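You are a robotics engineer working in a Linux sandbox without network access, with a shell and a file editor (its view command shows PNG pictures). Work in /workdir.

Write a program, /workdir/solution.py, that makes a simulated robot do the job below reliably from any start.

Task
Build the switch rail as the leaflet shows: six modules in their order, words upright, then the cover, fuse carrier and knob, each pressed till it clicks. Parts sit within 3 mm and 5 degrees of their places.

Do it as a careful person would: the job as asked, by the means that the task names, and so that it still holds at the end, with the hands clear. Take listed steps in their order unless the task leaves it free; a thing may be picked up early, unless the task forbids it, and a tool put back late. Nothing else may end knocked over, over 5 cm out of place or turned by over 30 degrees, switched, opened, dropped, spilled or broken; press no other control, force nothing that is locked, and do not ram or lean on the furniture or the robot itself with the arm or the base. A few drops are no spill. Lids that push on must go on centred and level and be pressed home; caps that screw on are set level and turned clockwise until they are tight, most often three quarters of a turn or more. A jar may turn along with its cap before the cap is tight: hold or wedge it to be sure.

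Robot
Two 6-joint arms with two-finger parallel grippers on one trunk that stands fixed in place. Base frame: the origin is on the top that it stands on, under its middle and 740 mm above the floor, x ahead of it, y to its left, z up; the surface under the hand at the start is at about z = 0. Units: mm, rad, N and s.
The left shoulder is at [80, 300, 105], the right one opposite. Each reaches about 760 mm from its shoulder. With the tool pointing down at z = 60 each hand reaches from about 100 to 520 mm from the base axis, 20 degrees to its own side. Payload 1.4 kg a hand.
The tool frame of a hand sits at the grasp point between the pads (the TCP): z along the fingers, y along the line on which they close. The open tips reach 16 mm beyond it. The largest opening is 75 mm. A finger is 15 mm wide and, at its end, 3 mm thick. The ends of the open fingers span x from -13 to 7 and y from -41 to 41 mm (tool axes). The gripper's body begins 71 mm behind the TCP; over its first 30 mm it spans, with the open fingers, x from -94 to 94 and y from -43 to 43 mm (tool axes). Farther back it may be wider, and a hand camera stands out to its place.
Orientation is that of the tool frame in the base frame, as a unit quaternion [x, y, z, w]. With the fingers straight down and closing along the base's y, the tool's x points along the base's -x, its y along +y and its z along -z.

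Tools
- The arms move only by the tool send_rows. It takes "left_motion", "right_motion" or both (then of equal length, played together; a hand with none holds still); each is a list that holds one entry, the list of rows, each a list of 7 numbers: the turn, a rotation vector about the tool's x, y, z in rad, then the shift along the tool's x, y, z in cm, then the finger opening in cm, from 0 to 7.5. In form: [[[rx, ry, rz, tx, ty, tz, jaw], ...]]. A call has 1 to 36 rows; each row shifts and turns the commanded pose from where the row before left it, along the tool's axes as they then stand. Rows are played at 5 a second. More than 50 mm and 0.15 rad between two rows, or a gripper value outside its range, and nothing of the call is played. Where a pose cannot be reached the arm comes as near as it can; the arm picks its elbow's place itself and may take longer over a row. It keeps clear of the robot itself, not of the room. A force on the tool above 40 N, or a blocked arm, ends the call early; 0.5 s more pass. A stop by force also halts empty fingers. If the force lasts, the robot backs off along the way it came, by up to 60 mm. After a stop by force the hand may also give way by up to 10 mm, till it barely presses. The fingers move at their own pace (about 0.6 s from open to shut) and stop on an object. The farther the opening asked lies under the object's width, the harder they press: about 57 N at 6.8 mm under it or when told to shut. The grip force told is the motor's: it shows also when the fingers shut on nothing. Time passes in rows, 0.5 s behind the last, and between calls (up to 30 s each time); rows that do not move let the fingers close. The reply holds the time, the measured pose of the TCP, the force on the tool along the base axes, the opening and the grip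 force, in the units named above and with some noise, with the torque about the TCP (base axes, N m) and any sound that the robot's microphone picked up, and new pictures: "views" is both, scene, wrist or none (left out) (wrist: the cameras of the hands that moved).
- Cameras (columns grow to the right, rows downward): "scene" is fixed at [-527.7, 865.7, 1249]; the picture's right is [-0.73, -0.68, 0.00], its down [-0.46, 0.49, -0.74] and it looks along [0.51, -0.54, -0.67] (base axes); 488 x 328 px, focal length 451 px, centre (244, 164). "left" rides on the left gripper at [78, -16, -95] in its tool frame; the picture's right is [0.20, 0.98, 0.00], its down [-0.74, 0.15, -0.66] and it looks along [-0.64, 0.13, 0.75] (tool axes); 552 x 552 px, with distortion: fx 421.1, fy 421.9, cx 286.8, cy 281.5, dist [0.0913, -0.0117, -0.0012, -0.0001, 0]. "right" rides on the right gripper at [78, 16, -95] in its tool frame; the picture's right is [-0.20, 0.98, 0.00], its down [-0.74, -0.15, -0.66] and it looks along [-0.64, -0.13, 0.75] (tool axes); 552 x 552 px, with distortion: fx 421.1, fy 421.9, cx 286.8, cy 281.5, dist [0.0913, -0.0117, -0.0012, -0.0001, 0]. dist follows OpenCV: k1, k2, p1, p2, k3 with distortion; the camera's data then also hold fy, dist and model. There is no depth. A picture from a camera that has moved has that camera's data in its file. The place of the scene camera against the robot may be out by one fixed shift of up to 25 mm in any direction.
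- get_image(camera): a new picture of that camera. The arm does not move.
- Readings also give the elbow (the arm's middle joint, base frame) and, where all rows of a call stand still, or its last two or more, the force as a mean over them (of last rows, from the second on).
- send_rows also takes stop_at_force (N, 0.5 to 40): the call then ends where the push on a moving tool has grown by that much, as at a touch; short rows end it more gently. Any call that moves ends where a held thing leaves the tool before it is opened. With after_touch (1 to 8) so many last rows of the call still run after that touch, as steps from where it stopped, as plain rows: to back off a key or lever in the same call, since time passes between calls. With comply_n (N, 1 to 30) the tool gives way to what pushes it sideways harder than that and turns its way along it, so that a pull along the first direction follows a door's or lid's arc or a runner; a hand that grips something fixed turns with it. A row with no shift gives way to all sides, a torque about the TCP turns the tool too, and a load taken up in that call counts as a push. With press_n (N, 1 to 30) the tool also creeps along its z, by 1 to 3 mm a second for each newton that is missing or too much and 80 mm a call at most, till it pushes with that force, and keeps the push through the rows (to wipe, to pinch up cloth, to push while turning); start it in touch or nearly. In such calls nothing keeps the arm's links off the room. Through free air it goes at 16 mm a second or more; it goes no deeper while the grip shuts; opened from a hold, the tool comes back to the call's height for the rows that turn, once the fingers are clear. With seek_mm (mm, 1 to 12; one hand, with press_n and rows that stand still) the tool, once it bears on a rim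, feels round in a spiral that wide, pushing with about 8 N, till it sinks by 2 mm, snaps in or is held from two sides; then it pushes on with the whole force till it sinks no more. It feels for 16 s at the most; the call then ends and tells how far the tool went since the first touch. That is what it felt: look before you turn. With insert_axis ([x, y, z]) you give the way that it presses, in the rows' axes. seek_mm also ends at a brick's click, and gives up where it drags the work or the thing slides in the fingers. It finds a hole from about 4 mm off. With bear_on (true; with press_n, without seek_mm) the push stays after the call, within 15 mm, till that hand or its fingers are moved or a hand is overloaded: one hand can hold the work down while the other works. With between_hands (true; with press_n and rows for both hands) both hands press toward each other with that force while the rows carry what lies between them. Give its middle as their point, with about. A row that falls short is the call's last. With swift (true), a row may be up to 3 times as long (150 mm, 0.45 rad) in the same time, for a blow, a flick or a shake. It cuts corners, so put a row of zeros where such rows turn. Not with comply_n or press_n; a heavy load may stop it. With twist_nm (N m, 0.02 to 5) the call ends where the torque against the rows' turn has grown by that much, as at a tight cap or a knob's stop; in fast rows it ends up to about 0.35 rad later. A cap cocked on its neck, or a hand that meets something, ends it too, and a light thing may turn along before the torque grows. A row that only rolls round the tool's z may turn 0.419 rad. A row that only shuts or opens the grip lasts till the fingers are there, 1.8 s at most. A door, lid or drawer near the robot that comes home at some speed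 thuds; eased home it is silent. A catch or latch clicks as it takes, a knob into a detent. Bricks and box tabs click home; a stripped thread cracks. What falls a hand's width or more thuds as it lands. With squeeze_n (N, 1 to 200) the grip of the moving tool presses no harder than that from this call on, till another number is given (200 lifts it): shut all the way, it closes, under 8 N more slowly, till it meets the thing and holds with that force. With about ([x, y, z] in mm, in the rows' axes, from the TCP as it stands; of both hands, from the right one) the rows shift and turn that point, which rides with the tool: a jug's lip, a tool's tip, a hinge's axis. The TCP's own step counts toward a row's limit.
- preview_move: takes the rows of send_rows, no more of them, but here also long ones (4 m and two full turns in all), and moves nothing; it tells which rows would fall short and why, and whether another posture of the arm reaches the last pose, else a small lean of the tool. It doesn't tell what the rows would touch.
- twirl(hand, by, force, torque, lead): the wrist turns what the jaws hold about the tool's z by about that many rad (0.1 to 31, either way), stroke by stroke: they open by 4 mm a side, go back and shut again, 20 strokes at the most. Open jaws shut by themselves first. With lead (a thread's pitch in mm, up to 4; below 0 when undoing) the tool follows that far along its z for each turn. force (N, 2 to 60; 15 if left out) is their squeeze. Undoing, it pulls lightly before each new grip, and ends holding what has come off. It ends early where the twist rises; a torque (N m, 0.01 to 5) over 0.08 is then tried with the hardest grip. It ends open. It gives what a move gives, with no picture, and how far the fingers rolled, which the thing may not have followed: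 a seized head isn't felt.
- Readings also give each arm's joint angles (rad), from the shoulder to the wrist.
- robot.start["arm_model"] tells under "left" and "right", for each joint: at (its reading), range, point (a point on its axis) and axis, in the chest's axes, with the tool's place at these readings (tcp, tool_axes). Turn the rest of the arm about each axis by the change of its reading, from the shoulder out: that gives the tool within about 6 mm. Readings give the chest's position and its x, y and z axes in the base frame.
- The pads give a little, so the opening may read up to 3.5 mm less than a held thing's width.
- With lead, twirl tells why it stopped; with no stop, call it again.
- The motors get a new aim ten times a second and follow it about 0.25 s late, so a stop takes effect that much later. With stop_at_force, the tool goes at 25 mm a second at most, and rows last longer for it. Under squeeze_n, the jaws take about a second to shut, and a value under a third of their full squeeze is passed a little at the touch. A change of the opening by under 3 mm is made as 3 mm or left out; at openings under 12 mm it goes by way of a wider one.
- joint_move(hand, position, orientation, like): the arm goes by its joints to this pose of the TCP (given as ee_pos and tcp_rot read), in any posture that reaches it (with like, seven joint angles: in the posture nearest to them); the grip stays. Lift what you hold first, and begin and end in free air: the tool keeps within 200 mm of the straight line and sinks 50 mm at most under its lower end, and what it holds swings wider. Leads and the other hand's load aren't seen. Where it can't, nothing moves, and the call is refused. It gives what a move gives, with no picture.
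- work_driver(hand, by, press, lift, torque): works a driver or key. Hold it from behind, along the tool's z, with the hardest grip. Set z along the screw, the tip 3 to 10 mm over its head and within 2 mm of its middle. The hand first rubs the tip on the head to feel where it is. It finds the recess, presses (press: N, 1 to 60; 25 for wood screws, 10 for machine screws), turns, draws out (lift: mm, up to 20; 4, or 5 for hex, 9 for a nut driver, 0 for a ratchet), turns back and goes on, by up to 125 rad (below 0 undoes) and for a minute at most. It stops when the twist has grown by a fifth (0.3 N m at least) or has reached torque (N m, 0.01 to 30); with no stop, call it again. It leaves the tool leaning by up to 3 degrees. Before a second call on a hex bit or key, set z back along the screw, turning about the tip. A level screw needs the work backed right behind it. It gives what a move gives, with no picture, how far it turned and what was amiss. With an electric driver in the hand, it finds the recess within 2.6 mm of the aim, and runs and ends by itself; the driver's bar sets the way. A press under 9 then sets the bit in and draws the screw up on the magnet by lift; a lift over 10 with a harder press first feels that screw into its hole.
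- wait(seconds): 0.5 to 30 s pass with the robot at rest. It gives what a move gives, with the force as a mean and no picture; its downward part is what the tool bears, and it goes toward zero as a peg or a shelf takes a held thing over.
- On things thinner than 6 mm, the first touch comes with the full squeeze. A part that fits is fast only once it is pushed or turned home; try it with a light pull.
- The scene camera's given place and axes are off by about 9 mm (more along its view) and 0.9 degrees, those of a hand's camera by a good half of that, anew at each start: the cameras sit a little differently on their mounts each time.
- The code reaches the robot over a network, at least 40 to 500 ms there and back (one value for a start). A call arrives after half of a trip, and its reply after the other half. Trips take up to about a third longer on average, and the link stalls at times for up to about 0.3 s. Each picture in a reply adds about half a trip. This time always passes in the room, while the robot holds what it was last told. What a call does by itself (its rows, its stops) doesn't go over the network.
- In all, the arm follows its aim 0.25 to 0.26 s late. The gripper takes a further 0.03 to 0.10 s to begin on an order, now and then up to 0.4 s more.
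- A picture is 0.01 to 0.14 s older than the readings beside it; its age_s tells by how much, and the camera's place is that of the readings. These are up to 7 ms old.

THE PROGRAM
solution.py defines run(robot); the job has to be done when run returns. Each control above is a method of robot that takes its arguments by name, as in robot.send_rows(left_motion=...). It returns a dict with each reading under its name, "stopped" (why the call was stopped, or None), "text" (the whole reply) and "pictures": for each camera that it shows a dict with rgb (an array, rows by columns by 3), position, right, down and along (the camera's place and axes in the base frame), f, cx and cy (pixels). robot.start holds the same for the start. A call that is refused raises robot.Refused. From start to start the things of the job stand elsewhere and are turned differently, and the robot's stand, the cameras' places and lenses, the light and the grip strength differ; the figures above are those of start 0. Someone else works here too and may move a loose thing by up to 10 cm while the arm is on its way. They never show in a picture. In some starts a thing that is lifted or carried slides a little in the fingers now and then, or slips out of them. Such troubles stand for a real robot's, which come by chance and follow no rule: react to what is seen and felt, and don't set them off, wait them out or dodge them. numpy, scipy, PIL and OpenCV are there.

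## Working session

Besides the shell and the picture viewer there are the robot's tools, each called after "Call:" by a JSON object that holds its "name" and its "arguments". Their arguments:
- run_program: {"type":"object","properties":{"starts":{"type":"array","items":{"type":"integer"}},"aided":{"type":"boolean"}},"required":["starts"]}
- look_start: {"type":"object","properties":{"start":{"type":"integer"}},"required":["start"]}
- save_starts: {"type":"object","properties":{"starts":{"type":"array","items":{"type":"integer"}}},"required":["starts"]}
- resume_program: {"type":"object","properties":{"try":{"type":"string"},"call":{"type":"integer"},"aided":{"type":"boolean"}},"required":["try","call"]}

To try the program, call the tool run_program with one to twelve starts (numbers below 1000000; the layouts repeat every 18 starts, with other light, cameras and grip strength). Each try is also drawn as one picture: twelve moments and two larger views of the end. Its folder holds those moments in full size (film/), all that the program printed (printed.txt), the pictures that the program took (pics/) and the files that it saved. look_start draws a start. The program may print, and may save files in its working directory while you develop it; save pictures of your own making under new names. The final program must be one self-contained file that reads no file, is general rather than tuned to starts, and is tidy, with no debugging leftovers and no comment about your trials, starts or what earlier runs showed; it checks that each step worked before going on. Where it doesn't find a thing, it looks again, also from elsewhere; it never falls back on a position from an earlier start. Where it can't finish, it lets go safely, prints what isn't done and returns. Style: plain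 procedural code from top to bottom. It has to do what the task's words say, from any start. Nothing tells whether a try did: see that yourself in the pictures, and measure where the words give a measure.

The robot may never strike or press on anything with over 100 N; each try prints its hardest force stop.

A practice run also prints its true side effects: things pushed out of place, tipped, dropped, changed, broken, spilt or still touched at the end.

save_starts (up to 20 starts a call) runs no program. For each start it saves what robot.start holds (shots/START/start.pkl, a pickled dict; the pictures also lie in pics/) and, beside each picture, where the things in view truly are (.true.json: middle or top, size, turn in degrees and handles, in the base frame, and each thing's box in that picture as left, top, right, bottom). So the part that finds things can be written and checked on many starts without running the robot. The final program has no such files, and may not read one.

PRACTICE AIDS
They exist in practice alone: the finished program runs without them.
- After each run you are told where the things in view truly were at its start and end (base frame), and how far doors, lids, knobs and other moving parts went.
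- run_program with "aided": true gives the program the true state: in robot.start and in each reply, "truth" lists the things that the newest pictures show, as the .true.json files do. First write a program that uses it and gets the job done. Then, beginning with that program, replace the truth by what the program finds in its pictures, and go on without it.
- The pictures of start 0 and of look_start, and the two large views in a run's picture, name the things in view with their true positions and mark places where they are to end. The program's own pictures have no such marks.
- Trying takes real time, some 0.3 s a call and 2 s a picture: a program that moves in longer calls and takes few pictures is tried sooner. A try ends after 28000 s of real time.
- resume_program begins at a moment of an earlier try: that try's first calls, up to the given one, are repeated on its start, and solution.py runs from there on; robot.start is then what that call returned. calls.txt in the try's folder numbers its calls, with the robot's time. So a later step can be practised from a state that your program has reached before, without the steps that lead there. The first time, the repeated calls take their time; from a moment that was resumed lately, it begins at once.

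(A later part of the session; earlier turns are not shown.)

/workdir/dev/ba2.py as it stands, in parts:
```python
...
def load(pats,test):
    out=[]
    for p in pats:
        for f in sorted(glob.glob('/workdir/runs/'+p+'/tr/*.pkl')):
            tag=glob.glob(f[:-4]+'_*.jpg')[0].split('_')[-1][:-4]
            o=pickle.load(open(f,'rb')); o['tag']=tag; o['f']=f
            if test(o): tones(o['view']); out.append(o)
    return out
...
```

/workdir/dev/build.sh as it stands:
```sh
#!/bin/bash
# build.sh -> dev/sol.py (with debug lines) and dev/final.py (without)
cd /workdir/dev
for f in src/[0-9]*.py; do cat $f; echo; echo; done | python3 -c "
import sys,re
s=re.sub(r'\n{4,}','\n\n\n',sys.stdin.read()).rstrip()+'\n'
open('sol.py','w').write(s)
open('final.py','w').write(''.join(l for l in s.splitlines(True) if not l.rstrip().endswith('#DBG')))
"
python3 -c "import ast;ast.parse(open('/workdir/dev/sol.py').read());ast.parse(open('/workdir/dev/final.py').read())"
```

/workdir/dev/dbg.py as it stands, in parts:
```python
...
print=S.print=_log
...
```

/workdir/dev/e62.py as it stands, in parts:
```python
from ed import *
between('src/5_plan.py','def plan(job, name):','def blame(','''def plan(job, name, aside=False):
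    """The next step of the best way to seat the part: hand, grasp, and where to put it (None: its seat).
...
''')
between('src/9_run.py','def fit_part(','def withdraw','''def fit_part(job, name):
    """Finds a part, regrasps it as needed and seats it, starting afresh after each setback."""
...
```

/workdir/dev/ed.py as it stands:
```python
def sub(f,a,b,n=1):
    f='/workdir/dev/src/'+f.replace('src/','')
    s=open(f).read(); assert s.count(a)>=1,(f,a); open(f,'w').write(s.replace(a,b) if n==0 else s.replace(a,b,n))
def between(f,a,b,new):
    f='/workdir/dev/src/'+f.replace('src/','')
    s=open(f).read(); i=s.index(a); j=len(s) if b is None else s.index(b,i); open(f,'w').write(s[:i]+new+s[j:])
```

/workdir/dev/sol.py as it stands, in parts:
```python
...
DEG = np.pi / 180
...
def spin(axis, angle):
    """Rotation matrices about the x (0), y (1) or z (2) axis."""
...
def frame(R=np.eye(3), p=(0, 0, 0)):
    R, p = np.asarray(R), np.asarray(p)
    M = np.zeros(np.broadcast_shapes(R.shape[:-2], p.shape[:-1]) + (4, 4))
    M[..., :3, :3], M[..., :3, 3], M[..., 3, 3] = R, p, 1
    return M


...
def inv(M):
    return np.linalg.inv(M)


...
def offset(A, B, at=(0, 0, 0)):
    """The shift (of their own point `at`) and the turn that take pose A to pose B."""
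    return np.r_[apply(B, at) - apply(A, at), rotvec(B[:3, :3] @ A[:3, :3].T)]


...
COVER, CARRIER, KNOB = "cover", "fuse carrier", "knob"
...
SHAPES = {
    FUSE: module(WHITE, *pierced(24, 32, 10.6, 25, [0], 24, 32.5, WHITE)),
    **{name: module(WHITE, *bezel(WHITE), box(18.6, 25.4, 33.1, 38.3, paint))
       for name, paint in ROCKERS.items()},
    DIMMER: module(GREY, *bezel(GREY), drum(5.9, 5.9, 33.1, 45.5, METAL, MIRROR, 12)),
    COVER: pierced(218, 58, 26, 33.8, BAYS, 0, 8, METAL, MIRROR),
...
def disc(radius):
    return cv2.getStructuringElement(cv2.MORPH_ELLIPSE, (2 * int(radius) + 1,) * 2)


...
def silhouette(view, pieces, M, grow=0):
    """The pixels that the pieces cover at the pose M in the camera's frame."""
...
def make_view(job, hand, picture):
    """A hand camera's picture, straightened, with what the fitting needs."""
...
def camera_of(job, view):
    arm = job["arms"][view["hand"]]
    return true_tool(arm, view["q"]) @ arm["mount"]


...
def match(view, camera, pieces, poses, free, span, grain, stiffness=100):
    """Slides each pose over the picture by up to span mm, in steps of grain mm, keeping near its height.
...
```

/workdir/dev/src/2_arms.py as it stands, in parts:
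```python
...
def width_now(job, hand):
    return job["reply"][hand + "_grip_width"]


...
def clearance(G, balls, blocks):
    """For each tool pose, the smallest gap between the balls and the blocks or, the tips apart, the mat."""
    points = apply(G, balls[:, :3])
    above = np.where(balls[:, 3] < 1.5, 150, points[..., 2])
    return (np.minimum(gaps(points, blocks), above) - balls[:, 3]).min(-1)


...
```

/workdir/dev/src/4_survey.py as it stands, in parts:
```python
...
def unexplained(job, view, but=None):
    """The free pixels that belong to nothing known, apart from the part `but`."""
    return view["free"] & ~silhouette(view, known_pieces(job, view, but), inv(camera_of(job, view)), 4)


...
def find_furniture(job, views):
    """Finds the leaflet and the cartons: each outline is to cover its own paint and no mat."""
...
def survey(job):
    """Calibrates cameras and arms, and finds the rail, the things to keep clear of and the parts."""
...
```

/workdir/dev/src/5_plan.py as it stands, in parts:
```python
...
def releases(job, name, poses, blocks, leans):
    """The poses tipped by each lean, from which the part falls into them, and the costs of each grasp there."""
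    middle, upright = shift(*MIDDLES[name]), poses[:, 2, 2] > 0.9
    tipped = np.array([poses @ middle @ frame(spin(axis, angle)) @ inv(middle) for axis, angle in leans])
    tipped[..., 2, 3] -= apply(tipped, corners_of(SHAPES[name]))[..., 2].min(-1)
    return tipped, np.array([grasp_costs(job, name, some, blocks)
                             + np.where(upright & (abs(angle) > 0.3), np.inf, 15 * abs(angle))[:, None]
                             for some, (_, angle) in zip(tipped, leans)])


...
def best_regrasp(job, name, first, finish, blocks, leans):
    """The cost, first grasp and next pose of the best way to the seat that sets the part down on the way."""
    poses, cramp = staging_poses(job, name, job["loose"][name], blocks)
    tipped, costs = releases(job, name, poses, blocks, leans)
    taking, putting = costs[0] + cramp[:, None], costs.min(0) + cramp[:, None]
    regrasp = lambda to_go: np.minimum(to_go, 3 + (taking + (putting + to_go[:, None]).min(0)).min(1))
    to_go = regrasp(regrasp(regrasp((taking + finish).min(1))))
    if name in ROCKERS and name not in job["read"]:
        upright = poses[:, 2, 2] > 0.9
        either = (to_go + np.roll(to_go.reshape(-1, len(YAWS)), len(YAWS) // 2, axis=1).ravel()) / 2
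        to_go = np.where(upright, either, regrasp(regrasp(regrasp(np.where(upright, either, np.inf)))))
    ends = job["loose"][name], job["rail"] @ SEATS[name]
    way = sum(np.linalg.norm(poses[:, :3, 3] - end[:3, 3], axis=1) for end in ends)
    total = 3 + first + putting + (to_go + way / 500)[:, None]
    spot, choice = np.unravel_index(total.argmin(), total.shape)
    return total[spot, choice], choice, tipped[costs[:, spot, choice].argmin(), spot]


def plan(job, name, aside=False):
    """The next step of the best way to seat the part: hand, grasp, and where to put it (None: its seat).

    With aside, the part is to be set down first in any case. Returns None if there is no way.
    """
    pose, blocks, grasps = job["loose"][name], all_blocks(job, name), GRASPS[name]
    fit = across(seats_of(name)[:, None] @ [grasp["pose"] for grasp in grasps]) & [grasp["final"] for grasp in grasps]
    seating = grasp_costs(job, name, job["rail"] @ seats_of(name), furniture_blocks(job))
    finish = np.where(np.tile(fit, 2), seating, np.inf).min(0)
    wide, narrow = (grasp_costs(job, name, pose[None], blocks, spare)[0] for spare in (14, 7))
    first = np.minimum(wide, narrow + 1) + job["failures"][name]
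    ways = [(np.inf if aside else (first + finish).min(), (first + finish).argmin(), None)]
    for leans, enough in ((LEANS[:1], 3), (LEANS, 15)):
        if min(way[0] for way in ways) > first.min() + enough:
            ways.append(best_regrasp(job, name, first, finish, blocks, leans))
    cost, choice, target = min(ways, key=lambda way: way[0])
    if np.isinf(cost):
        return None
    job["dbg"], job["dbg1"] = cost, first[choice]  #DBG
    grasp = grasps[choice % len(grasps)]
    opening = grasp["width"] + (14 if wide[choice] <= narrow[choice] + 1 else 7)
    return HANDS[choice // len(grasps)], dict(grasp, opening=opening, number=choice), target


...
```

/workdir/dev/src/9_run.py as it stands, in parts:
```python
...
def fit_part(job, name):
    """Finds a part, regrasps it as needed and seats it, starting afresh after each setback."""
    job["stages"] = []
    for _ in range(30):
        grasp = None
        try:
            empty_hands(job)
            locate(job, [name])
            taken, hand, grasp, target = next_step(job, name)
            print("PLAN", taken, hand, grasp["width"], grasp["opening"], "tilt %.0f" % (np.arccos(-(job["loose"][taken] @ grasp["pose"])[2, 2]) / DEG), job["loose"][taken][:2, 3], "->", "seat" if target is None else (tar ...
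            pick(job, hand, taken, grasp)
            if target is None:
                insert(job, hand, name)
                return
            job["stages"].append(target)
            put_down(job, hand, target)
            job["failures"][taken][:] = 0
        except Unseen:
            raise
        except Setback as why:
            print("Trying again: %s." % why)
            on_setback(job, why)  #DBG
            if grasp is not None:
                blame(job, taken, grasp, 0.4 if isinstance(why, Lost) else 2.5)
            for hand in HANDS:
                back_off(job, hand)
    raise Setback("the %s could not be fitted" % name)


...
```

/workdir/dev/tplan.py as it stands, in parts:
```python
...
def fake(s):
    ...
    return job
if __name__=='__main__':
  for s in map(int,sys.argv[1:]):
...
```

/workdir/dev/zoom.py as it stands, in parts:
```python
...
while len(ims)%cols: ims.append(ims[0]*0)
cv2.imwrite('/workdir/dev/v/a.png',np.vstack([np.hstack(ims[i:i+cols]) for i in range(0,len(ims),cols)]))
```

```bash
cd /workdir/runs; for s in 75 77 80; do echo "=== $s"; awk '/PLAN knob/{f=1} f' 042_start$s/log.txt | grep -v "^checkpoint\|stopped in row\|stock" | sed 's/np.float64//; s/array//; s/moved=/m/; s/shown=1 //; s/Trying again: the knob//' | cut -c1-110 | head -42; done
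```

```text
=== 75
PLAN knob left 27 41 tilt 0 [198.74 361.94] -> seat c0.3
168 t1171 l knob track sure=0.86 m[-0.4 0.4 -0.7 0.2 0.4 -0.0]
169 t1175 l knob track sure=0.75 m[-0.2 -0.9 0.8 -1.0 -0.0 0.0]
    closed 26.1 [ 0.06  0.08 -0.97  0.39  0.44  0.2 ]
CHAOS drop knob at [244.11 257.87  80.39]
Trying again: chaos.
    SLIP knob at [200.04 360.58  95.49] after 11.4 s
170 t1209 r knob spot sure=0.64 at=[208.1 216.5 13.7] label=knob
PLAN knob left 27 41 tilt 45 [207.34 218.42] -> (([350., 315.]), (1.0)) c3.8
172 t1233 l knob track sure=0.54 m[-4.9 -5.9 -3.0 -0.5 0.3 -3.6]
173 t1237 l knob track sure=0.56 m[-0.6 0.6 0.3 -0.3 0.3 -0.6]
Trying again: the left hand met something.
PLAN knob left 27 41 tilt 45 [201.34 213.53] -> (([350., 315.]), (1.0)) c6.3
174 t1258 l knob track sure=0.82 m[-2.0 -4.6 -13.3 50.2 -55.6 -158.2]
 lies differently.
PLAN knob left 27 41 tilt 8 [211.22 222.5 ] -> (([292.33, 336.31]), (0.0)) c0.5
175 t1281 l knob track sure=0.69 m[4.7 5.3 -2.7 -0.7 0.8 -2.7]
176 t1283 l knob track sure=0.74 m[-0.5 -0.2 0.0 -0.5 0.5 0.0]
177 t1286 l knob track sure=0.61 m[-0.9 -1.0 2.5 -0.4 0.2 -0.3]
    closed 26.1 [ 0.34  0.6  -0.32 -0.11  0.13 -0.12]
178 t1299 l knob load edges=0.82 e0=0.62 e1=0.56 paints=0.89 m[-1.5 0.1 2.3 -0.0 0.2 -1.4] w=26.10
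    put [-0.84  0.52 -2.15  0.37  0.09 -0.11] [0.4, -0.9, 1.9]
179 t1307 l knob track sure=0.54 m[0.6 -3.5 -4.0 0.4 0.1 -0.9]
PLAN knob left 27 41 tilt 45 [291.95 333.3 ] -> (([350., 315.]), (1.0)) c3.6
180 t1333 l knob track sure=0.62 m[-1.5 -0.3 -3.8 0.8 0.3 0.2]
181 t1334 l knob track sure=0.77 m[-0.2 0.3 0.2 0.4 0.2 -0.9]
Trying again: the left hand met something.
PLAN knob left 27 41 tilt 45 [290.08 333.25] -> (([350., 315.]), (1.0)) c6.1
182 t1355 l knob track sure=0.64 m[-0.1 -0.3 -2.6 0.9 0.2 -0.0]
183 t1357 l knob track sure=0.71 m[0.4 -0.0 -1.0 0.3 0.2 0.4]
Trying again: the left hand met something.
PLAN knob left 27 41 tilt 0 [290.42 332.95] -> (([354.5 , 307.21]), (0.0)) c0.3
184 t1384 l knob track sure=0.62 m[2.0 0.9 -3.2 0.9 0.2 1.6]
185 t1386 l knob track sure=0.57 m[-0.3 0.6 1.3 0.7 0.3 0.2]
186 t1390 l knob track sure=0.64 m[-0.8 0.6 2.0 0.4 0.3 -0.5]
    closed 26.1 [-0.48  0.35  0.22  0.1  -0.31  0.14]
187 t1398 l knob load edges=0.81 e0=0.69 e1=0.81 paints=0.88 m[0.1 -0.0 1.7 0.0 0.5 -0.5] w=26.10
    put [-0.33 -0.68 -1.68  0.08 -0.05  0.13] [0.3, 0.1, -0.4]
188 t1406 l knob track sure=0.63 m[2.3 0.4 -1.9 0.8 0.4 0.1]
PLAN knob left 27 41 tilt 45 [356.47 306.9 ] -> (([350., 315.]), (1.0)) c3.6
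189 t1427 l knob track sure=0.69 m[-1.4 -0.5 -4.6 0.8 0.5 -0.8]
190 t1428 l knob track sure=0.72 m[0.0 -1.2 0.3 0.7 0.4 -0.9]
=== 77
PLAN knob right 27 41 tilt 0 [216.57 -56.32] -> seat c0.4
180 t1778 r knob track sure=0.86 m[-0.2 0.7 1.7 0.5 -0.0 0.0]
181 t1782 r knob track sure=0.77 m[0.0 -0.8 0.3 -0.5 0.6 0.0]
    closed 26.2 [ 0.33 -0.88  0.39 -0.35  0.33  0.18]
CHAOS drop knob at [ 249.52 -201.64   94.69]
Trying again: chaos.
    SLIP knob at [214.91 -56.7   97.74] after 17.9 s
182 t1831 r knob spot sure=0.70 at=[148.8 -219.1 13.8] label=knob
PLAN knob right 27 41 tilt 15 [ 148.17 -220.7 ] -> (([ 279.5 , -382.21]), (0.0)) c2.5
184 t1858 r knob track sure=0.75 m[0.6 2.7 -0.8 -0.5 -0.0 -1.3]
185 t1860 r knob track sure=0.75 m[0.0 -0.7 0.7 -0.2 0.1 -0.2]
186 t1864 r knob track sure=0.74 m[-0.5 -0.3 1.6 -0.5 -0.1 -0.6]
    bore 7.99 0.94 slant 0.33
    closed 26.3 [-0.    0.43 -1.03 -0.1   0.12  0.01]
    SLIP knob at [ 157.14 -186.88   73.5 ] after 6.4 s
187 t1880 r knob spot sure=0.69 at=[146.1 -218.1 -0.0] label=knob
188 t1892 r knob spot sure=0.71 at=[144.2 -218.9 -0.0] label=knob
PLAN knob right 27 41 tilt 7 [ 143.46 -220.12] -> seat c4.1
190 t1919 r knob track sure=0.61 m[0.8 -0.7 -5.2 -1.9 -5.8 0.0]
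191 t1921 r knob track sure=0.78 m[0.0 1.5 1.9 0.3 -0.1 -0.0]
192 t1925 r knob track sure=0.77 m[-0.6 0.9 0.8 1.3 -0.0 -0.0]
    closed 26.5 [ 0.68  0.72 -0.68 -0.39  0.56 -0.02]
193 t1936 r knob load edges=0.79 e0=0.79 e1=0.80 paints=0.75 m[-0.7 0.0 -0.5 -0.0 -0.0 0.0] w=26.50
Trying again: the right hand was stopped on its way to the seat.
    SLIP knob at [ 272.72 -219.1   112.71] after 12.1 s
194 t1944 r knob spot sure=0.45 at=[207.7 -247.4 0.4] label=knob
195 t1944 r knob hunt sure=0.92 at=[205.4 -250.5 14.7] up=[-0.0 -0.0 -1.0]
PLAN knob right 27 41 tilt 0 [ 203.74 -249.31] -> (([ 395., -390.]), (-1.0)) c0.4
197 t1990 r knob track sure=0.90 m[0.6 0.4 3.6 -0.0 -0.0 5.0]
    bore 14.47 1.56 slant 0.84
198 t1993 r knob track sure=0.94 m[0.5 0.4 -0.6 0.2 0.1 0.0]
    bore 12.08 1.67 slant 0.84
199 t1997 r knob track sure=0.81 m[-0.3 1.1 -1.8 0.6 0.2 -0.0]
    bore 15.70 2.52 slant 0.77
    closed 26.2 [-0.06  0.09  0.26  0.08  0.06 -0.17]
200 t2007 r knob load edges=0.99 e0=0.99 e1=0.99 paints=0.78 m[0.3 -0.1 0.2 0.0 -0.0 -0.0] w=26.20
    put [-0.81 -0.51 -0.62  0.01 -0.1   0.05] [-0.4, -0.8, 0.1]
201 t2017 r knob track sure=0.71 m[-0.6 -0.0 1.6 -0.3 0.1 0.0]
    bore 11.10 1.93 slant 0.84
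PLAN knob right 27 41 tilt 38 [ 393.56 -390.54] -> (([ 397.28, -381.5 ]), (-0.0)) c0.6
202 t2053 r knob track sure=0.81 m[0.8 3.5 1.2 0.4 0.0 -5.0]
    bore 15.08 1.18 slant 0.36
=== 80
PLAN knob right 27 41 tilt 0 [239.42  77.98] -> seat c1.3
210 t1783 r knob track sure=0.80 shown=0.97 m[6.0 0.1 4.6 0.0 -0.6 -0.0]
211 t1785 r knob track sure=0.81 shown=0.96 m[-0.2 -0.3 -0.1 -0.2 -0.2 -5.0]
212 t1786 r knob track sure=0.78 shown=1.00 m[-1.6 0.5 0.2 -0.1 -0.3 -0.0]
213 t1790 r knob track sure=0.81 shown=0.85 m[0.0 0.5 -1.0 0.3 0.4 0.0]
    closed 26.3 [-0.17  0.43 -0.18  0.19 -0.12 -0.09]
CHAOS drop knob at [165.13  88.05  84.12]
Trying again: chaos.
    SLIP knob at [243.39  79.31  96.81] after 14.8 s
214 t1823 l knob spot sure=0.57 shown=0.80 at=[85.8 125.4 13.7] label=knob
215 t1823 l knob hunt sure=0.98 shown=0.76 at=[95.9 125.9 16.5] up=[0.0 0.0 -1.0]
PLAN knob left 27 41 tilt 0 [ 90.07 121.84] -> (([140.,  90.]), (-1.0)) c0.8
217 t1864 l knob track sure=0.83 m[0.5 -0.3 2.7 -0.2 0.4 0.0]
    bore 9.93 2.08 slant 0.85
218 t1866 l knob track sure=0.80 m[-0.3 -0.1 -0.2 0.0 -0.2 0.0]
    bore 8.11 2.00 slant 0.86
219 t1870 l knob track sure=0.78 m[-0.1 -0.5 -0.8 0.3 0.2 -0.0]
    bore 15.62 1.69 slant 0.78
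    closed 26.3 [ 0.28 -1.05  0.56 -0.12  0.17  0.18]
220 t1877 l knob load edges=1.00 e0=1.00 e1=1.00 paints=0.67 m[-0.3 -0.0 -0.1 -0.0 -0.0 0.0] w=26.30
    put [-0.94  0.8   1.29  0.24  0.1  -0.36] [0.6, 0.4, -0.3]
221 t1885 l knob track sure=0.78 m[0.2 1.1 3.1 -0.0 0.1 -5.0]
    bore 6.35 2.74 slant 0.86
PLAN knob left 27 41 tilt 38 [139.28  91.92] -> (([410. , 188.8]), (-0.0)) c0.6
222 t1921 l knob track sure=0.93 m[5.2 3.5 2.0 -0.0 0.0 5.0]
    bore 15.32 1.22 slant 0.38
223 t1923 l knob track sure=0.90 m[-2.6 -3.0 -1.8 -0.6 0.6 5.0]
    bore 19.39 0.96 slant 0.37
224 t1925 l knob track sure=0.90 m[1.0 2.4 1.2 0.4 -0.4 -0.0]
    bore 16.33 1.21 slant 0.36
225 t1929 l knob track sure=0.82 m[-2.7 -4.1 -1.7 -0.8 0.4 -0.0]
    closed 26.5 [-0.36 -0.51 -0.4  -0.01 -0.02 -0.01]
226 t1945 l knob load edges=1.00 e0=1.00 e1=1.00 paints=0.98 m[-0.5 0.0 -0.3 -0.0 0.0 0.0] w=26.70
    put [-0.04  0.13 -5.82 -0.22  0.02  0.11] [0.2, -0.3, 2.9]
227 t1954 l knob track sure=0.91 m[-1.9 3.7 -6.4 0.1 0.1 -0.1]
PLAN knob left 27 41 tilt 8 [408.04 192.85] -> (([275., 201.]), (0.0)) c0.3
228 t1971 l knob track sure=0.70 m[-0.0 -0.9 -4.7 -0.7 -0.0 -1.8]
229 t1973 l knob track sure=0.67 m[0.1 0.7 -0.0 -0.4 -0.0 -0.1]
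230 t1977 l knob track sure=0.72 m[-0.5 -1.0 -0.5 -0.5 -0.0 1.8]
    closed 26.3 [-0.24  0.29  0.17 -0.01 -0.18  0.32]
231 t1992 l knob load edges=0.85 e0=0.66 e1=0.85 paints=0.83 m[-2.0 0.2 -0.6 0.1 1.2 -0.8] w=26.30
    put [ 0.16  0.99 -3.3   0.15 -0.19  0.05] [-0.1, 0.3, -0.8]
```

```bash
cd /workdir/runs; for s in 77 80; do echo "=== $s"; awk '/PLAN knob/{f=1} f' 042_start$s/log.txt | grep "PLAN\|Trying\|SLIP" | sed 's/np.float64//; s/array//; s/PLAN knob//; s/Trying again: the / !/; s/27 41 tilt//; s/[()]//g; s/\.[0-9]*//g; s/  */ /g' | cut -c1-60 | tail -n +8 | head -34 | paste -sd'|' ; done; grep -m2 "met something" -B3 042_start75/log.txt | cut -c1-250
```

```text
=== 77
 !right hand was stopped on its way to the seat| SLIP knob at [ 272 -219 112] after 12 s| right 0 [ 203 -249] -> [ 395, -390], -1 c0| right 38 [ 393 -390] -> [ 397, -381 ], -0 c0| right 0 [ 400 -377] -> [ 401, -383], 0 c0| right 45 [ 399 -381] -> [ 395, -390], 1 c3| !right hand met something| right 45 [ 397 -381] -> [ 395, -390], 1 c6| !right hand met something| right 0 [ 397 -380] -> [ 339 , -382], 0 c0| right 45 [ 340 -384] -> [ 335, -390], 1 c3| !right hand met something| right 45 [ 338 -384] -> [ 335, -390], 1 c6| !right hand met something| right 0 [ 338 -382] -> [ 311, -443], 0 c0| right 45 [ 316 -446 ] -> [ 305, -450], 1 c3| !right hand met something| right 45 [ 313 -444] -> [ 305, -450], 1 c6| !right hand met something| right 0 [ 314 -443] -> [ 300 , -457], 0 c0| right 45 [ 297 -454] -> [ 305, -450], 1 c3| !right hand met something| right 45 [ 296 -455] -> [ 305, -450], 1 c6| !right hand met something| right 0 [ 295 -455] -> [ 251, -443], 0 c0| right 45 [ 253 -444] -> [ 305, -450], 1 c3| !right hand met something| right 45 [ 250 -443] -> [ 305, -450], 1 c6| !right hand met something| right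 0 [ 250 -442] -> [ 240 , -457], 0 c0| right 45 [ 239 -457] -> [ 305, -450], 1 c3| !right hand met something| right 45 [ 238 -455] -> [ 305, -450], 1 c6| !right hand met something
=== 80
 !left hand met something| left 45 [272 203] -> [155, 30], 1 c6| !left hand met something| left 0 [272 202] -> [281, 216], 0 c0| left 45 [280 217] -> [155, 30], 1 c3| !left hand met something| left 45 [280 214] -> [155, 30], 1 c6| !left hand met something| left 0 [279 215] -> [294 , 277], 0 c0| left 45 [288 280] -> [155, 30], 1 c3| !left hand met something| left 45 [289 278] -> [155, 30], 1 c6| !left hand met something| left 0 [289 278] -> [352, 293], 0 c0| left 45 [353 292] -> [155, 30], 1 c3| !left hand met something| left 45 [354 289] -> [155, 30], 1 c6| !left hand met something| left 0 [354 291] -> [442, 293], 0 c0| left 45 [441 293] -> [155, 30], 1 c3| !left hand met something| left 45 [442 291] -> [155, 30], 1 c6| !left hand met something| left 0 [442 294] -> [212, 201], 0 c0| left 45 [212 200] -> [155, 30], 1 c3| !left hand met something| left 45 [211 201] -> [155, 30], 1 c6| !left hand met something| left 0 [210 201] -> [208, 203], 0 c0| left 45 [210 202] -> [155, 30], 1 c3| !left hand met something| left 45 [209 203] -> [155, 30], 1 c6| !left hand met something| left 0 [209 203] -> [227, 261], 0 c0
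172 t1233 l knob track sure=0.54 shown=1 moved=[-4.9 -5.9 -3.0 -0.5 0.3 -3.6]
173 t1237 l knob track sure=0.56 shown=1 moved=[-0.6 0.6 0.3 -0.3 0.3 -0.6]
    t1241 None stopped in row 3 (left hand): the force on the tool changed by as much as was asked; the commanded pose now li [-1.0, 0.5, 2.2]
Trying again: the left hand met something.
--
180 t1333 l knob track sure=0.62 shown=1 moved=[-1.5 -0.3 -3.8 0.8 0.3 0.2]
181 t1334 l knob track sure=0.77 shown=1 moved=[-0.2 0.3 0.2 0.4 0.2 -0.9]
    t1337 None stopped in row 4 (left hand): the force on the tool changed by as much as was asked; the commanded pose now li [-0.9, -0.9, 1.3]
Trying again: the left hand met something.
```

```bash
cd /workdir/runs; awk '/PLAN green/{f=1} f' 042_start87/log.txt | grep -v "^checkpoint\|stopped in row" | sed 's/np.float64//; s/array//; s/moved=/m/; s/shown=1 //' | cut -c1-130 | head -20; grep -h "passed its limit" -B4 042_start75/log.txt | cut -c1-170; echo; grep "leaflet fit\|carton fit" 042_start82/log.txt; grep "CHAOS\|SLIP\|Trying\|met some" 042_start80/log.txt | head -24 | cut -c1-90 | grep -v chaos
```

```text
PLAN green washer module right 46 60 tilt 37 [ 209.78 -181.32] -> (([ 290., -315.]), (1.0)) c1.7
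 79 t639 r green  track sure=0.77 m[1.0 2.7 0.3 0.3 -0.1 0.6]
 80 t643 r green  track sure=0.75 m[0.6 -0.7 -0.5 -0.0 0.9 -0.5]
    closed 45.0 [ 0.11  0.01 -0.21  0.33  1.02  0.22]
CHAOS drop green washer module at [115.14 -43.67  97.72]
Trying again: chaos.
    SLIP green washer module at [ 166.58 -173.82   87.52] after 13.1 s
 81 t672 r green  spot sure=0.84 at=[49.3 -151.2 11.1] label=green washer module
 82 t677 r green  stock sure=0.77 m[-1.1 2.0 3.4 1.4 -0.1 0.5]
PLAN green washer module right 38.3 52.3 tilt 31 [  48.4  -149.21] -> (([ 359.49, -283.57]), (0.0)) c5.8
 83 t689 r green  track sure=0.81 m[1.3 -1.4 1.4 0.9 0.5 -0.1]
    SHORT ["right hand out of reach, approached as far as the arm can: row 1 (row 1: the arm would meet the robot's body; short by
    SHORT ["right hand out of reach, approached as far as the arm can: row 1 (row 1: the arm would meet the robot's body; short by
    SHORT ["right hand out of reach, approached as far as the arm can: row 1 (row 1: the arm would meet the robot's body; short by
    SHORT ["right hand out of reach, approached as far as the arm can: row 1 (row 1: the arm would meet the robot's body; short by
    UNSETTLED [ -9.68   6.63 -28.     0.72   0.64  -0.43] [ 1.18 -0.65  2.56  1.08  1.07 -1.52] (([ 1.26, -0.64,  2.67,  0.9 ,  1.
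Trying again: the right hand does not get there.
PLAN green washer module right 38.3 52.3 tilt 31 [  49.64 -150.61] -> (([ 426.43, -290.51]), (0.0)) c6.3
    SHORT ["right hand out of reach, approached as far as the arm can: row 3 (row 3: the arm would meet the robot's body; short by
 84 t712 r green  track sure=0.92 m[-1.1 -0.2 1.8 0.5 -0.1 -0.4]
    probe [0. 0.] [-0.41  0.53 13.26] [1.27, -1.53, 2.04]
    slid [-0.54  0.43  6.45]
    pressed 20 [302.53  15.58  60.62] [1.9, -2.8, 19.8]
    pressed 30 [301.61  17.28  56.43] [1.0, -3.2, 28.7]
    t897 None stopped in row 7 (left hand): the force on the tool passed its limit at 43 N (the readings are from after the  [-0.1, -2.1, 14.9]

    leaflet fit 17501 [ 12.28 -58.45  29.53] 48
    carton fit 19551 [-6.04 14.33 -7.51] 63
    carton fit 2215 [ 18.67  25.35 -13.06] 56
CHAOS drop white fuse module at [ 411.17 -311.25   96.68]
    SLIP white fuse module at [ 466.14 -268.17  109.18] after 13.4 s
Trying again: the left hand does not get there.
CHAOS drop yellow hood module at [416.58  97.58  96.72]
    SLIP yellow hood module at [419.67 199.73  93.51] after 10.0 s
Trying again: the right hand did not get there (stopped in row 16 (right hand): the held t
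    SLIP yellow hood module at [ 421.62 -296.29   66.42] after 8.2 s
Trying again: the yellow hood module lies the other way round.
CHAOS drop grey dimmer module at [418.25  92.41  82.91]
    SLIP grey dimmer module at [466.14  42.09  91.24] after 15.0 s
Trying again: the right hand did not get there (stopped in row 25 (right hand): the held t
    SLIP fuse carrier at [219.33  14.34  87.53] after 10.2 s
Trying again: the left hand did not get there (stopped in row 18 (left hand): the held thi
    SLIP fuse carrier at [256.33 190.16  89.45] after 7.5 s
Trying again: the left hand did not get there (stopped in row 24 (left hand): the held thi
    SLIP fuse carrier at [280.18 235.71  66.62] after 8.9 s
CHAOS drop knob at [165.13  88.05  84.12]
    SLIP knob at [243.39  79.31  96.81] after 14.8 s
Trying again: the left hand met something.
Trying again: the left hand met something.
```

```bash
cd /workdir/runs; python3 - <<'E'
import glob,re,numpy as np
for f in sorted(glob.glob('0[234]*/log.txt')):
    L=open(f).read().split('\n'); chaos=False; last=None
    for i,l in enumerate(L):
        if l.startswith('CHAOS'): chaos=True
        if l.startswith('PLAN'): last=l
        m=re.match(r'\s*SLIP (.*) at \[(.*)\]',l)
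        if m:
            if not chaos:
                p=np.array(m.group(2).split(),float); nx=[x for x in L[i:] if x.startswith('PLAN '+m.group(1))]
                q=np.array(re.search(r'\[(.*?)\]',nx[0]).group(1).split(),float) if nx else None
                p0=np.array(re.search(r'\[(.*?)\]',last).group(1).split(),float) if last else p[:2]
                print(f[:12],m.group(1)[:6],p.round(),'from',p0.round(),'->',None if q is None else (q.round(),int(np.linalg.norm(q-p[:2]))))
            chaos=False
E
ls 042_start82/pics | head -8; ls 042_start82/pics | wc -l; cat 042_start82/pics/$(ls 042_start82/pics | grep json | sed -n 12p)
```

```text
037_start41/ green  [ 395. -358.  107.] from [ 382. -362.] -> (array([ 399., -238.]), 120)
037_start41/ green  [ 411. -358.   68.] from [ 410. -361.] -> (array([ 401., -360.]), 10)
037_start58/ red ov [ 310. -385.   91.] from [ 215. -433.] -> (array([ 345., -433.]), 59)
037_start58/ blue f [330. -49. 143.] from [384. -86.] -> (array([451., -25.]), 123)
038_start43/ knob [ 375. -134.  109.] from [ 466. -305.] -> None
038_start55/ red ov [300. 292.  62.] from [406.  68.] -> (array([314., 313.]), 24)
038_start55/ blue f [414. 193.  83.] from [391. 174.] -> None
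038_start57/ fuse c [289. 139. 111.] from [207.  55.] -> (array([105., 159.]), 185)
041_start43/ white  [278. 267.  70.] from [275. 269.] -> (array([274., 262.]), 5)
042_start55/ yellow [320. 285.  78.] from [304. 280.] -> (array([413., 339.]), 107)
042_start73/ grey d [ 254. -247.  115.] from [206. -80.] -> (array([ 391., -301.]), 146)
042_start73/ grey d [ 264. -334.   68.] from [ 391. -301.] -> (array([ 266., -348.]), 14)
042_start77/ white  [ 391. -487.   93.] from [ 472. -551.] -> (array([ 412., -374.]), 114)
042_start77/ yellow [187. -93. 107.] from [ 113. -137.] -> (array([149., -56.]), 53)
042_start77/ knob [ 157. -187.   74.] from [ 148. -221.] -> (array([ 143., -220.]), 35)
042_start77/ knob [ 273. -219.  113.] from [ 143. -220.] -> (array([ 204., -249.]), 75)
042_start77/ knob [ 407. -369.   92.] from [ 373. -447.] -> None
042_start80/ yellow [ 422. -296.   66.] from [500.  68.] -> (array([ 447., -286.]), 27)
042_start80/ fuse c [219.  14.  88.] from [ 138. -391.] -> (array([194., 155.]), 142)
042_start80/ fuse c [256. 190.  89.] from [194. 155.] -> (array([250., 191.]), 6)
042_start80/ fuse c [280. 236.  67.] from [282. 216.] -> (array([341., 132.]), 120)
042_start80/ knob [274. 309. 114.] from [222. 261.] -> (array([211., 299.]), 63)
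000_left.json
000_left.png
000_right.json
000_right.png
000_scene.json
000_scene.png
002_left.json
002_left.png
386
{"position": [285.6, 303.6, 303.7], "right": [-0.7756, -0.6177, 0.1304], "down": [-0.6224, 0.7828, 0.0058], "along": [-0.1056, -0.0767, -0.9915], "f": 421.1, "cx": 286.8, "cy": 281.5, "fy": 421.9, "dist": [0.0913, -0.0117, -0.0012, -0.0001, 0], "model": "radial", "age_s": 0.054}
```

```bash
cd /workdir/runs; awk '/PLAN green/{f=1} f' 042_start87/log.txt | grep "PLAN\|Trying" | sed 's/np.float64//; s/array//; s/PLAN green washer module//; s/Trying again: the / !/; s/[()]//g; s/\.[0-9]*//g; s/  */ /g; s/->.*c/c/' | cut -c1-50 | paste -sd'|' | cut -c1-1800; grep -h "SHORT" 042_start87/log.txt | sed 's/.*can: //' | cut -c1-200 | awk 'NR%6==1' | head; grep -h UNSETT 042_start87/log.txt | cut -c1-200 | head -5
```

```text
 right 46 60 tilt 37 [ 209 -181] c1|Trying again: chaos| right 38 52 tilt 31 [ 48 -149] c5| !right hand does not get there| right 38 52 tilt 31 [ 49 -150] c6| !right hand does not get there| right 38 52 tilt 31 [ 48 -150] c9| !right hand does not get there| right 38 52 tilt 31 [ 49 -150] c8| !right hand does not get there| right 38 52 tilt 31 [ 47 -150] c11| !right hand does not get there| right 38 52 tilt 31 [ 49 -150] c11| !right hand does not get there| right 38 52 tilt 31 [ 48 -150] c14| !right hand does not get there| right 38 52 tilt 31 [ 49 -150] c13| !right hand does not get there| right 38 52 tilt 31 [ 48 -150] c16| !right hand does not get there| right 38 52 tilt 31 [ 49 -150] c16| !right hand does not get there| right 38 52 tilt 31 [ 48 -150] c19| !right hand does not get there| right 38 52 tilt 31 [ 49 -150] c18| !right hand does not get there| right 38 52 tilt 31 [ 48 -150] c21| !right hand does not get there| right 38 52 tilt 8 [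 49 -150] c20| !right hand does not get there| right 38 52 tilt 8 [ 49 -148] c21| !right hand does not get there| right 38 52 tilt 31 [ 48 -148] c23| !right hand does not get there| right 38 52 tilt 31 [ 49 -150] c23| !right hand does not get there| right 38 52 tilt 31 [ 48 -150] c26| !right hand does not get there| right 38 52 tilt 8 [ 49 -150] c26| !right hand does not get there| right 38 52 tilt 31 [ 49 -148] c26| !right hand does not get there| right 38 52 tilt 31 [ 48 -150] c29| !right hand does not get there| right 38 52 tilt 8 [ 50 -150] c30| !right hand does not get there| right 38 52 tilt 31 [ 48 -148] c30| !right hand does not get there| right 38 52 tilt 31 [ 49 -150] c31| !right hand does not get there| right 38 52 tilt 31 [ 48 -150 ] c34| !right hand does not get there| right 38 52 tilt 31 [ 49 -150] c33| !right hand do
row 1 (row 1: the arm would meet the robot's body; short by 8.0 mm and 0.0 rad)"] [ 1.18 -0.65  2.56  1.08  1.07 -1.53]
row 1 (row 1: the arm would meet the robot's body; short by 7.0 mm and 0.035 rad)"] [ 0.62 -0.36  2.57  1.1   1.05  0.94]
row 1 (row 1: the arm would meet the robot's body; short by 12.0 mm and 0.0 rad)"] [ 1.18 -0.66  2.54  1.11  1.06 -1.51]
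row 1 (row 1: the arm would meet the robot's body; short by 8.0 mm and 0.052 rad)"] [ 0.62 -0.36  2.58  1.08  1.06  0.94]
row 1 (row 1: the arm would meet the robot's body; short by 11.0 mm and 0.017 rad)"] [ 1.18 -0.65  2.54  1.11  1.06 -1.48]
row 1 (row 1: the arm would meet the robot's body; short by 6.0 mm and 0.07 rad)"] [ 0.61 -0.38  2.58  1.09  1.05  0.92]
row 1 (row 1: the arm would meet the robot's body; short by 10.0 mm and 0.0 rad)"] [ 1.17 -0.66  2.55  1.1   1.07 -1.5 ]
row 1 (row 1: the arm would meet the robot's body; short by 8.0 mm and 0.052 rad)"] [ 0.62 -0.35  2.57  1.1   1.06  0.93]
row 1 (row 1: the arm would meet the robot's body; short by 12.0 mm and 0.0 rad)"] [ 1.17 -0.66  2.55  1.1   1.06 -1.51]
row 1 (row 1: the arm would meet the robot's body; short by 7.0 mm and 0.052 rad)"] [ 0.6  -0.38  2.58  1.11  1.03  0.92]
    UNSETTLED [ -9.68   6.63 -28.     0.72   0.64  -0.43] [ 1.18 -0.65  2.56  1.08  1.07 -1.52] (array([ 1.26, -0.64,  2.67,  0.9 ,  1.07, -1.43]), np.float64(0.38102112219996487)) [0.8, 0.3, 0.1]
    UNSETTLED [-14.28   5.14 -33.89  -1.02   0.85  -1.53] [ 0.61 -0.36  2.58  1.1   1.05  0.94] (array([ 0.7 , -0.33,  2.71,  0.89,  1.04,  1.07]), np.float64(0.3444258571114518)) [-0.8, -0.9, 0.1]
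    UNSETTLED [ -8.96   9.8  -32.86   1.3   -0.06   0.8 ] [ 1.18 -0.66  2.54  1.11  1.06 -1.51] (array([ 1.26, -0.64,  2.67,  0.9 ,  1.07, -1.43]), np.float64(0.37996471748626615)) [0.1, 0.6, 0.9]
    UNSETTLED [-17.01   4.69 -31.49  -1.07   1.99  -1.3 ] [ 0.62 -0.36  2.58  1.08  1.06  0.94] (array([ 0.7 , -0.33,  2.71,  0.89,  1.04,  1.07]), np.float64(0.34418129154231636)) [-0.2, -0.3, 0.1]
    UNSETTLED [ -8.13   8.83 -32.28   2.01  -0.7    1.77] [ 1.18 -0.65  2.54  1.11  1.06 -1.48] (array([ 1.26, -0.64,  2.68,  0.9 ,  1.07, -1.43]), np.float64(0.37764771330049474)) [0.3, 0.6, -0.6]
```

```bash
cd /workdir/dev; python3 - <<'E'
from ed import *
sub('src/2_arms.py','''    above = np.where(balls[:, 3] < 1.5, 150, points[..., 2])
''','''    above = np.where(balls[:, 3] < 1.5, 150, points[..., 2] - 6 * (balls[:, 3] > 10))
''')
sub('src/5_plan.py','''    taking, putting = costs[0] + cramp[:, None], costs.min(0) + cramp[:, None]
''','''    taking, putting = costs[0] + cramp[:, None] + job["failures"][name] / 2, costs.min(0) + cramp[:, None]
''')
sub('src/9_run.py','''job["failures"][taken][:] = 0''','''job["failures"][taken] /= 2''')
sub('src/5_plan.py','''poses[:, 2, 2] > 0.9
    tipped''','''(poses[:, 2, 2] > 0.9) & (name != KNOB)
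    tipped''')
E
./build.sh; cat > t64.py <<'E'
from dbg import *
from builtins import print
import glob,json,sys
from tplan import fake
def survey_views(run):
    job=pickle.load(open(f'/workdir/runs/{run}/survey.pkl','rb')); views=[]
    job['loose']={}; job.setdefault('dropped',set())
    t=float([l for l in open(f'/workdir/runs/{run}/log.txt') if ' spot ' in l][0].split()[1][1:])
    calls=[l for l in open(f'/workdir/runs/{run}/calls.txt')]
    for f in sorted(glob.glob(f'/workdir/runs/{run}/pics/*_[lr]*.json'))[10:]:
        n=int(os.path.basename(f)[:3]); hand=os.path.basename(f)[4:-5]
        if len(views)>=26: break
        p=json.load(open(f)); p['rgb']=cv2.imread(f[:-4]+'png')[...,::-1].copy()
        job['reply']={hand+'_grip_width':15}; views.append(S.make_view(job,hand,p))
    return job,views
if __name__=='__main__':
    job,views=survey_views(sys.argv[1]); S.print=print
    print(sorted(os.listdir(f'/workdir/runs/{sys.argv[1]}/pics'))[:90:2])
    T=fake(int(sys.argv[1].split('start')[1])%18); L=dict(T['furniture'])['leaflet']; print(L[:2,3],job['furniture'][0][1][:2,3])
    ims=[]
    for v in views:
        im=v['rgb'].copy(); c=S.inv(S.camera_of(job,v))
        if S.silhouette(v,S.SHAPES['leaflet'],c@L).sum()<3000: continue
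        for M,col in ((L,(0,255,0)),(job['furniture'][0][1],(255,0,255))):
            m=S.silhouette(v,S.SHAPES['leaflet'],c@M).astype(np.uint8); im[(cv2.dilate(m,S.disc(2))-m)>0]=col
        im[v['scores'][S.PAPER].repeat(2,0).repeat(2,1)>-1,2]=255
        ims.append(cv2.resize(im,None,fx=.45,fy=.45,interpolation=cv2.INTER_AREA)[::-1,::-1,::-1])
    while len(ims)%5: ims.append(ims[0]*0)
    cv2.imwrite('/workdir/dev/v/a.png',np.vstack([np.hstack(ims[i:i+5]) for i in range(0,len(ims),5)]))
E
python3 t64.py 042_start82 | cut -c1-700
```

```text
['000_left.json', '000_right.json', '000_scene.json', '002_left.json', '004_left.json', '006_left.json', '008_left.json', '010_right.json', '012_right.json', '015_right.json', '016_right.json', '020_left.json', '022_left.json', '025_left.json', '027_left.json', '030_left.json', '033_left.json', '038_right.json', '040_right.json', '043_right.json', '047_right.json', '050_right.json', '053_right.json', '056_right.json', '060_left.json', '064_left.json', '067_left.json', '071_left.json', '073_left.json', '076_left.json', '078_left.json', '082_right.json', '085_right.json', '087_right.json', '090_right.json', '095_left.json', '097_left.json', '101_right.json', '103_right.json', '106_right.json',
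[ 456.63 -162.05] [ 519.72 -274.99]
```

View /workdir/dev/v/a.png

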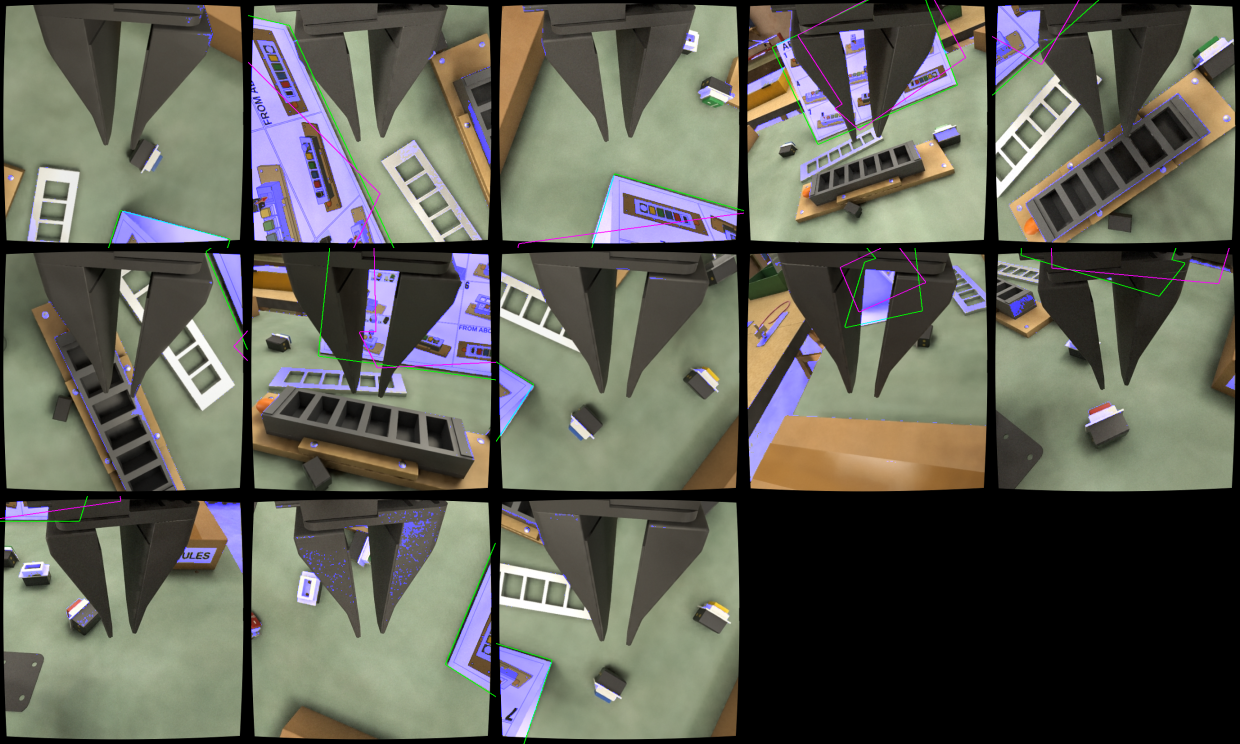

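```bash
cd /workdir/dev; cat > e63.py <<'E'
from ed import *
between('src/4_survey.py','def find_furniture(','def lying_poses','''def find_furniture(job, views):
    """Finds the leaflet behind the rail and a carton to each side: each outline is to cover its paint and no mat."""
    job["furniture"] = []
    sights = [(view, inv(camera_of(job, view)), unexplained(job, view)[::2, ::2]) for view in views]
    placed = lambda u: frame(spin(2, u[2] / 200 - 90 * DEG), job["rail"][:3, 3] + [u[0], u[1], 0])
    for name, side in (("leaflet", 0), ("carton", 1), ("carton", -1)):
        paint = SHAPES[name][0]["paints"][0]
        gains = [free * ((view["scores"][paint] > -1) - 2 * (view["scores"][MAT] > -0.2)) for view, _, free in sights]
        loss = lambda u: -sum(gain[silhouette(view, SHAPES[name], M @ placed(u))[::2, ::2]].sum()
                              for gain, (view, M, _) in zip(gains, sights))
        grid = [(x, 500 * side + y, 0) for x in range(80, 400, 45) for y in range(-225, 226, 45)]
        fits = [minimize(loss, u, method="Nelder-Mead", options=dict(initial_simplex=u + 25 * np.eye(4, 3), xatol=1, fatol=50))
                for u in sorted(grid, key=loss)[:3]]
        fit = min(fits, key=lambda fit: fit.fun)
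        print("    %s fit" % name, [int(-f.fun) for f in fits], fit.x, fit.nfev)  #DBG
        if fit.fun < -1500:
            job["furniture"].append((name, placed(fit.x)))


''')
E
python3 e63.py; ./build.sh; cat > t65.py <<'E'
from t64 import *
S.print=lambda *a,**k:None
for run in sys.argv[1:]:
    job,views=survey_views(run); T=fake(int(run.split('start')[1])%18); t=time.time(); out=[]
    for rep in range(2):
        for n,M in job['furniture']:
            d=min((S.offset(t_,M) for k,t_ in T['furniture'] if k==n),key=S.size)[[0,1,5]]*[1,1,57]; out.append('%d,%d,%d'%tuple(d))
        if not rep: S.find_furniture(job,views); out.append('->')
    print(run,' '.join(out),'%.0fs'%(time.time()-t),flush=True)
E
export OMP_NUM_THREADS=1 OPENBLAS_NUM_THREADS=1; python3 t65.py 042_start{82,30,55,75,77,80,87} 041_start43 > p1.txt & python3 t65.py 038_start{31,32,33,34,35,57,60,63,64} > p2.txt; wait; cat p1.txt p2.txt
```

```text
042_start82 63,-112,20 -3,5,0 0,-4,0 -> 5,1,0 -5,5,0 0,-3,0 5s
042_start30 4,0,0 0,3,0 0,-4,0 -> 3,0,1 1,3,0 -1,-4,0 5s
042_start55 3,-3,0 2,-1,0 11,-2,0 -> 3,-3,0 2,-1,0 -2,-2,0 5s
042_start75 3,0,0 0,2,0 12,-2,0 -> 3,1,0 0,2,0 0,-2,0 5s
042_start77 1,-2,0 0,1,0 0,-4,0 -> 3,0,0 0,3,0 5s
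042_start80 3,-2,0 -2,3,0 7,-1,0 -> 2,0,0 -2,3,0 -1,-2,0 5s
042_start87 3,-1,0 0,3,0 -1,-2,0 -> 3,-1,0 -1,3,0 -1,-2,0 5s
041_start43 4,-1,0 9,-2,0 19,-10,-2 -> 4,0,0 5,0,0 1,-5,0 5s
038_start31 4,-2,0 0,0,0 0,-3,0 -> 4,-2,0 0,0,0 0,-3,0 4s
038_start32 4,2,0 0,5,0 0,-6,0 -> 3,3,0 0,4,0 -1,-5,0 5s
038_start33 4,0,0 4,2,0 2,-4,0 -> 5,0,0 9,2,0 7,-5,0 5s
038_start34 4,-1,1 -1,2,0 3,-4,0 -> 4,-1,0 -1,2,0 2,-4,0 4s
038_start35 2,0,0 -3,7,1 -1,-1,0 -> 3,0,0 -3,7,1 -1,-1,0 5s
038_start57 2,0,0 -3,5,0 -2,-3,0 -> 3,0,0 -3,5,0 -1,-2,0 5s
038_start60 3,1,0 2,2,0 0,0,0 -> 3,1,0 1,2,0 2,0,0 4s
038_start63 2,-2,0 -2,2,0 -4,-2,0 -> 2,-4,0 -2,2,0 -5,-2,0 5s
038_start64 4,0,-1 1,5,0 0,-2,0 -> 3,1,0 2,4,0 0,-2,0 5s
```

```bash
cd /workdir/dev; grep -h "carton fit" ../runs/04[12]*/log.txt ../runs/038*/log.txt | awk '{print $3}' | sort -n | head -8 | paste -sd' '; grep -h " fit " ../runs/042_start77/log.txt; sed -i 's/^S.print=lambda.*/S.print=print if len(sys.argv)==2 else lambda *a,**k:None/' t65.py; python3 t65.py 042_start77
```

```text
2215 5729 6247 6280 7139 7192 8292 11344
    rail fit 0.07 [459. 109.]
    rail fit 0.12 [ 303. -158.]
    leaflet fit 20726 [3.11 4.35 5.37] 39
    carton fit 23481 [ 2.54 10.71 -9.52] 49
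    carton fit 11344 [10.62 12.56 -7.37] 55
    cover fit 0.53 [429. -86.]
    cover fit 0.25 [ 321. -419.]
    leaflet fit [45184, 45156, 45166] [208.59 -98.13   3.59] 54
    carton fit [54966, 55189, 55204] [214.76 506.03  -8.46] 75
    carton fit [0, 0, 0] [ 105. -725.    0.] 29
042_start77 1,-2,0 0,1,0 0,-4,0 -> 3,0,0 0,3,0 5s
```

```bash
cd /workdir/dev; grep -h "rail fit" ../runs/04[12]*/log.txt ../runs/03[678]*/log.txt | awk '{print $3}' | sort -n | paste -sd' '; head -12 ../runs/042_start77/log.txt | cut -c1-150; python3 mont.py 2>&1 | tail -1; cat mont.py; ls ../runs/042_start77/pics/*.png | sed -n 12,24p | xargs -n1 basename | paste -sd' '
```

```text
0.07 0.12 0.17 0.18 0.20 0.21 0.21 0.21 0.21 0.22 0.22 0.23 0.23 0.27 0.29 0.31 0.33 0.33 0.34 0.35 0.35 0.35 0.35 0.35 0.36 0.37 0.37 0.41 0.41 0.41 0.42 0.43 0.46
    rail fit 0.07 [459. 109.]
    rail fit 0.12 [ 303. -158.]
    leaflet fit 20726 [3.11 4.35 5.37] 39
    carton fit 23481 [ 2.54 10.71 -9.52] 49
    carton fit 11344 [10.62 12.56 -7.37] 55
    cover fit 0.53 [429. -86.]
  1 t361 l blue f spot sure=0.90 shown=0.93 at=[356.3 126.7 10.3] label=blue fridge module
  2 t361 l grey d spot sure=0.86 shown=1 at=[107.5 66.7 11.4] label=grey dimmer module
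  3 t361 l knob spot sure=0.92 shown=1 at=[209.8 -60.9 0.1] label=knob
  4 t361 r yellow spot sure=0.90 shown=1 at=[205.8 -190.8 11.5] label=yellow hood module
  5 t361 r green  spot sure=0.93 shown=1 at=[380.8 -361.0 10.7] label=green washer module
  6 t361 r fuse c spot sure=0.84 shown=0.88 at=[278.2 -315.4 0.7] label=fuse carrier
IndexError: list index out of range
import sys,cv2,numpy as np,glob,os
# usage: mont.py out cols scale files...
out,cols,sc=sys.argv[1],int(sys.argv[2]),float(sys.argv[3])
ims=[]
for f in sys.argv[4:]:
    im=cv2.imread(f)
    if 'left' in f or 'right' in f: im=im[::-1,::-1].copy()
    im=cv2.resize(im,None,fx=sc,fy=sc,interpolation=cv2.INTER_CUBIC if sc>1 else cv2.INTER_AREA)
    cv2.putText(im,os.path.basename(f)[:-4],(4,16),0,0.55,(0,255,255),1)
    ims.append(im)
H=max(i.shape[0] for i in ims);W=max(i.shape[1] for i in ims)
ims=[cv2.copyMakeBorder(i,0,H-i.shape[0],0,W-i.shape[1],0) for i in ims]
while len(ims)%cols: ims.append(ims[0]*0)
cv2.imwrite(out,np.vstack([np.hstack(ims[i:i+cols]) for i in range(0,len(ims),cols)]))
020_left.png 023_left.png 026_left.png 028_left.png 031_left.png 035_left.png 039_right.png 042_right.png 045_right.png 047_right.png 051_right.png 055_right.png 058_right.png
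```

```bash
cd /workdir/dev; python3 mont.py v/a.png 6 0.36 $(ls ../runs/042_start77/pics/*.png | sed -n 12,23p) && echo ok
```

```text
ok
```

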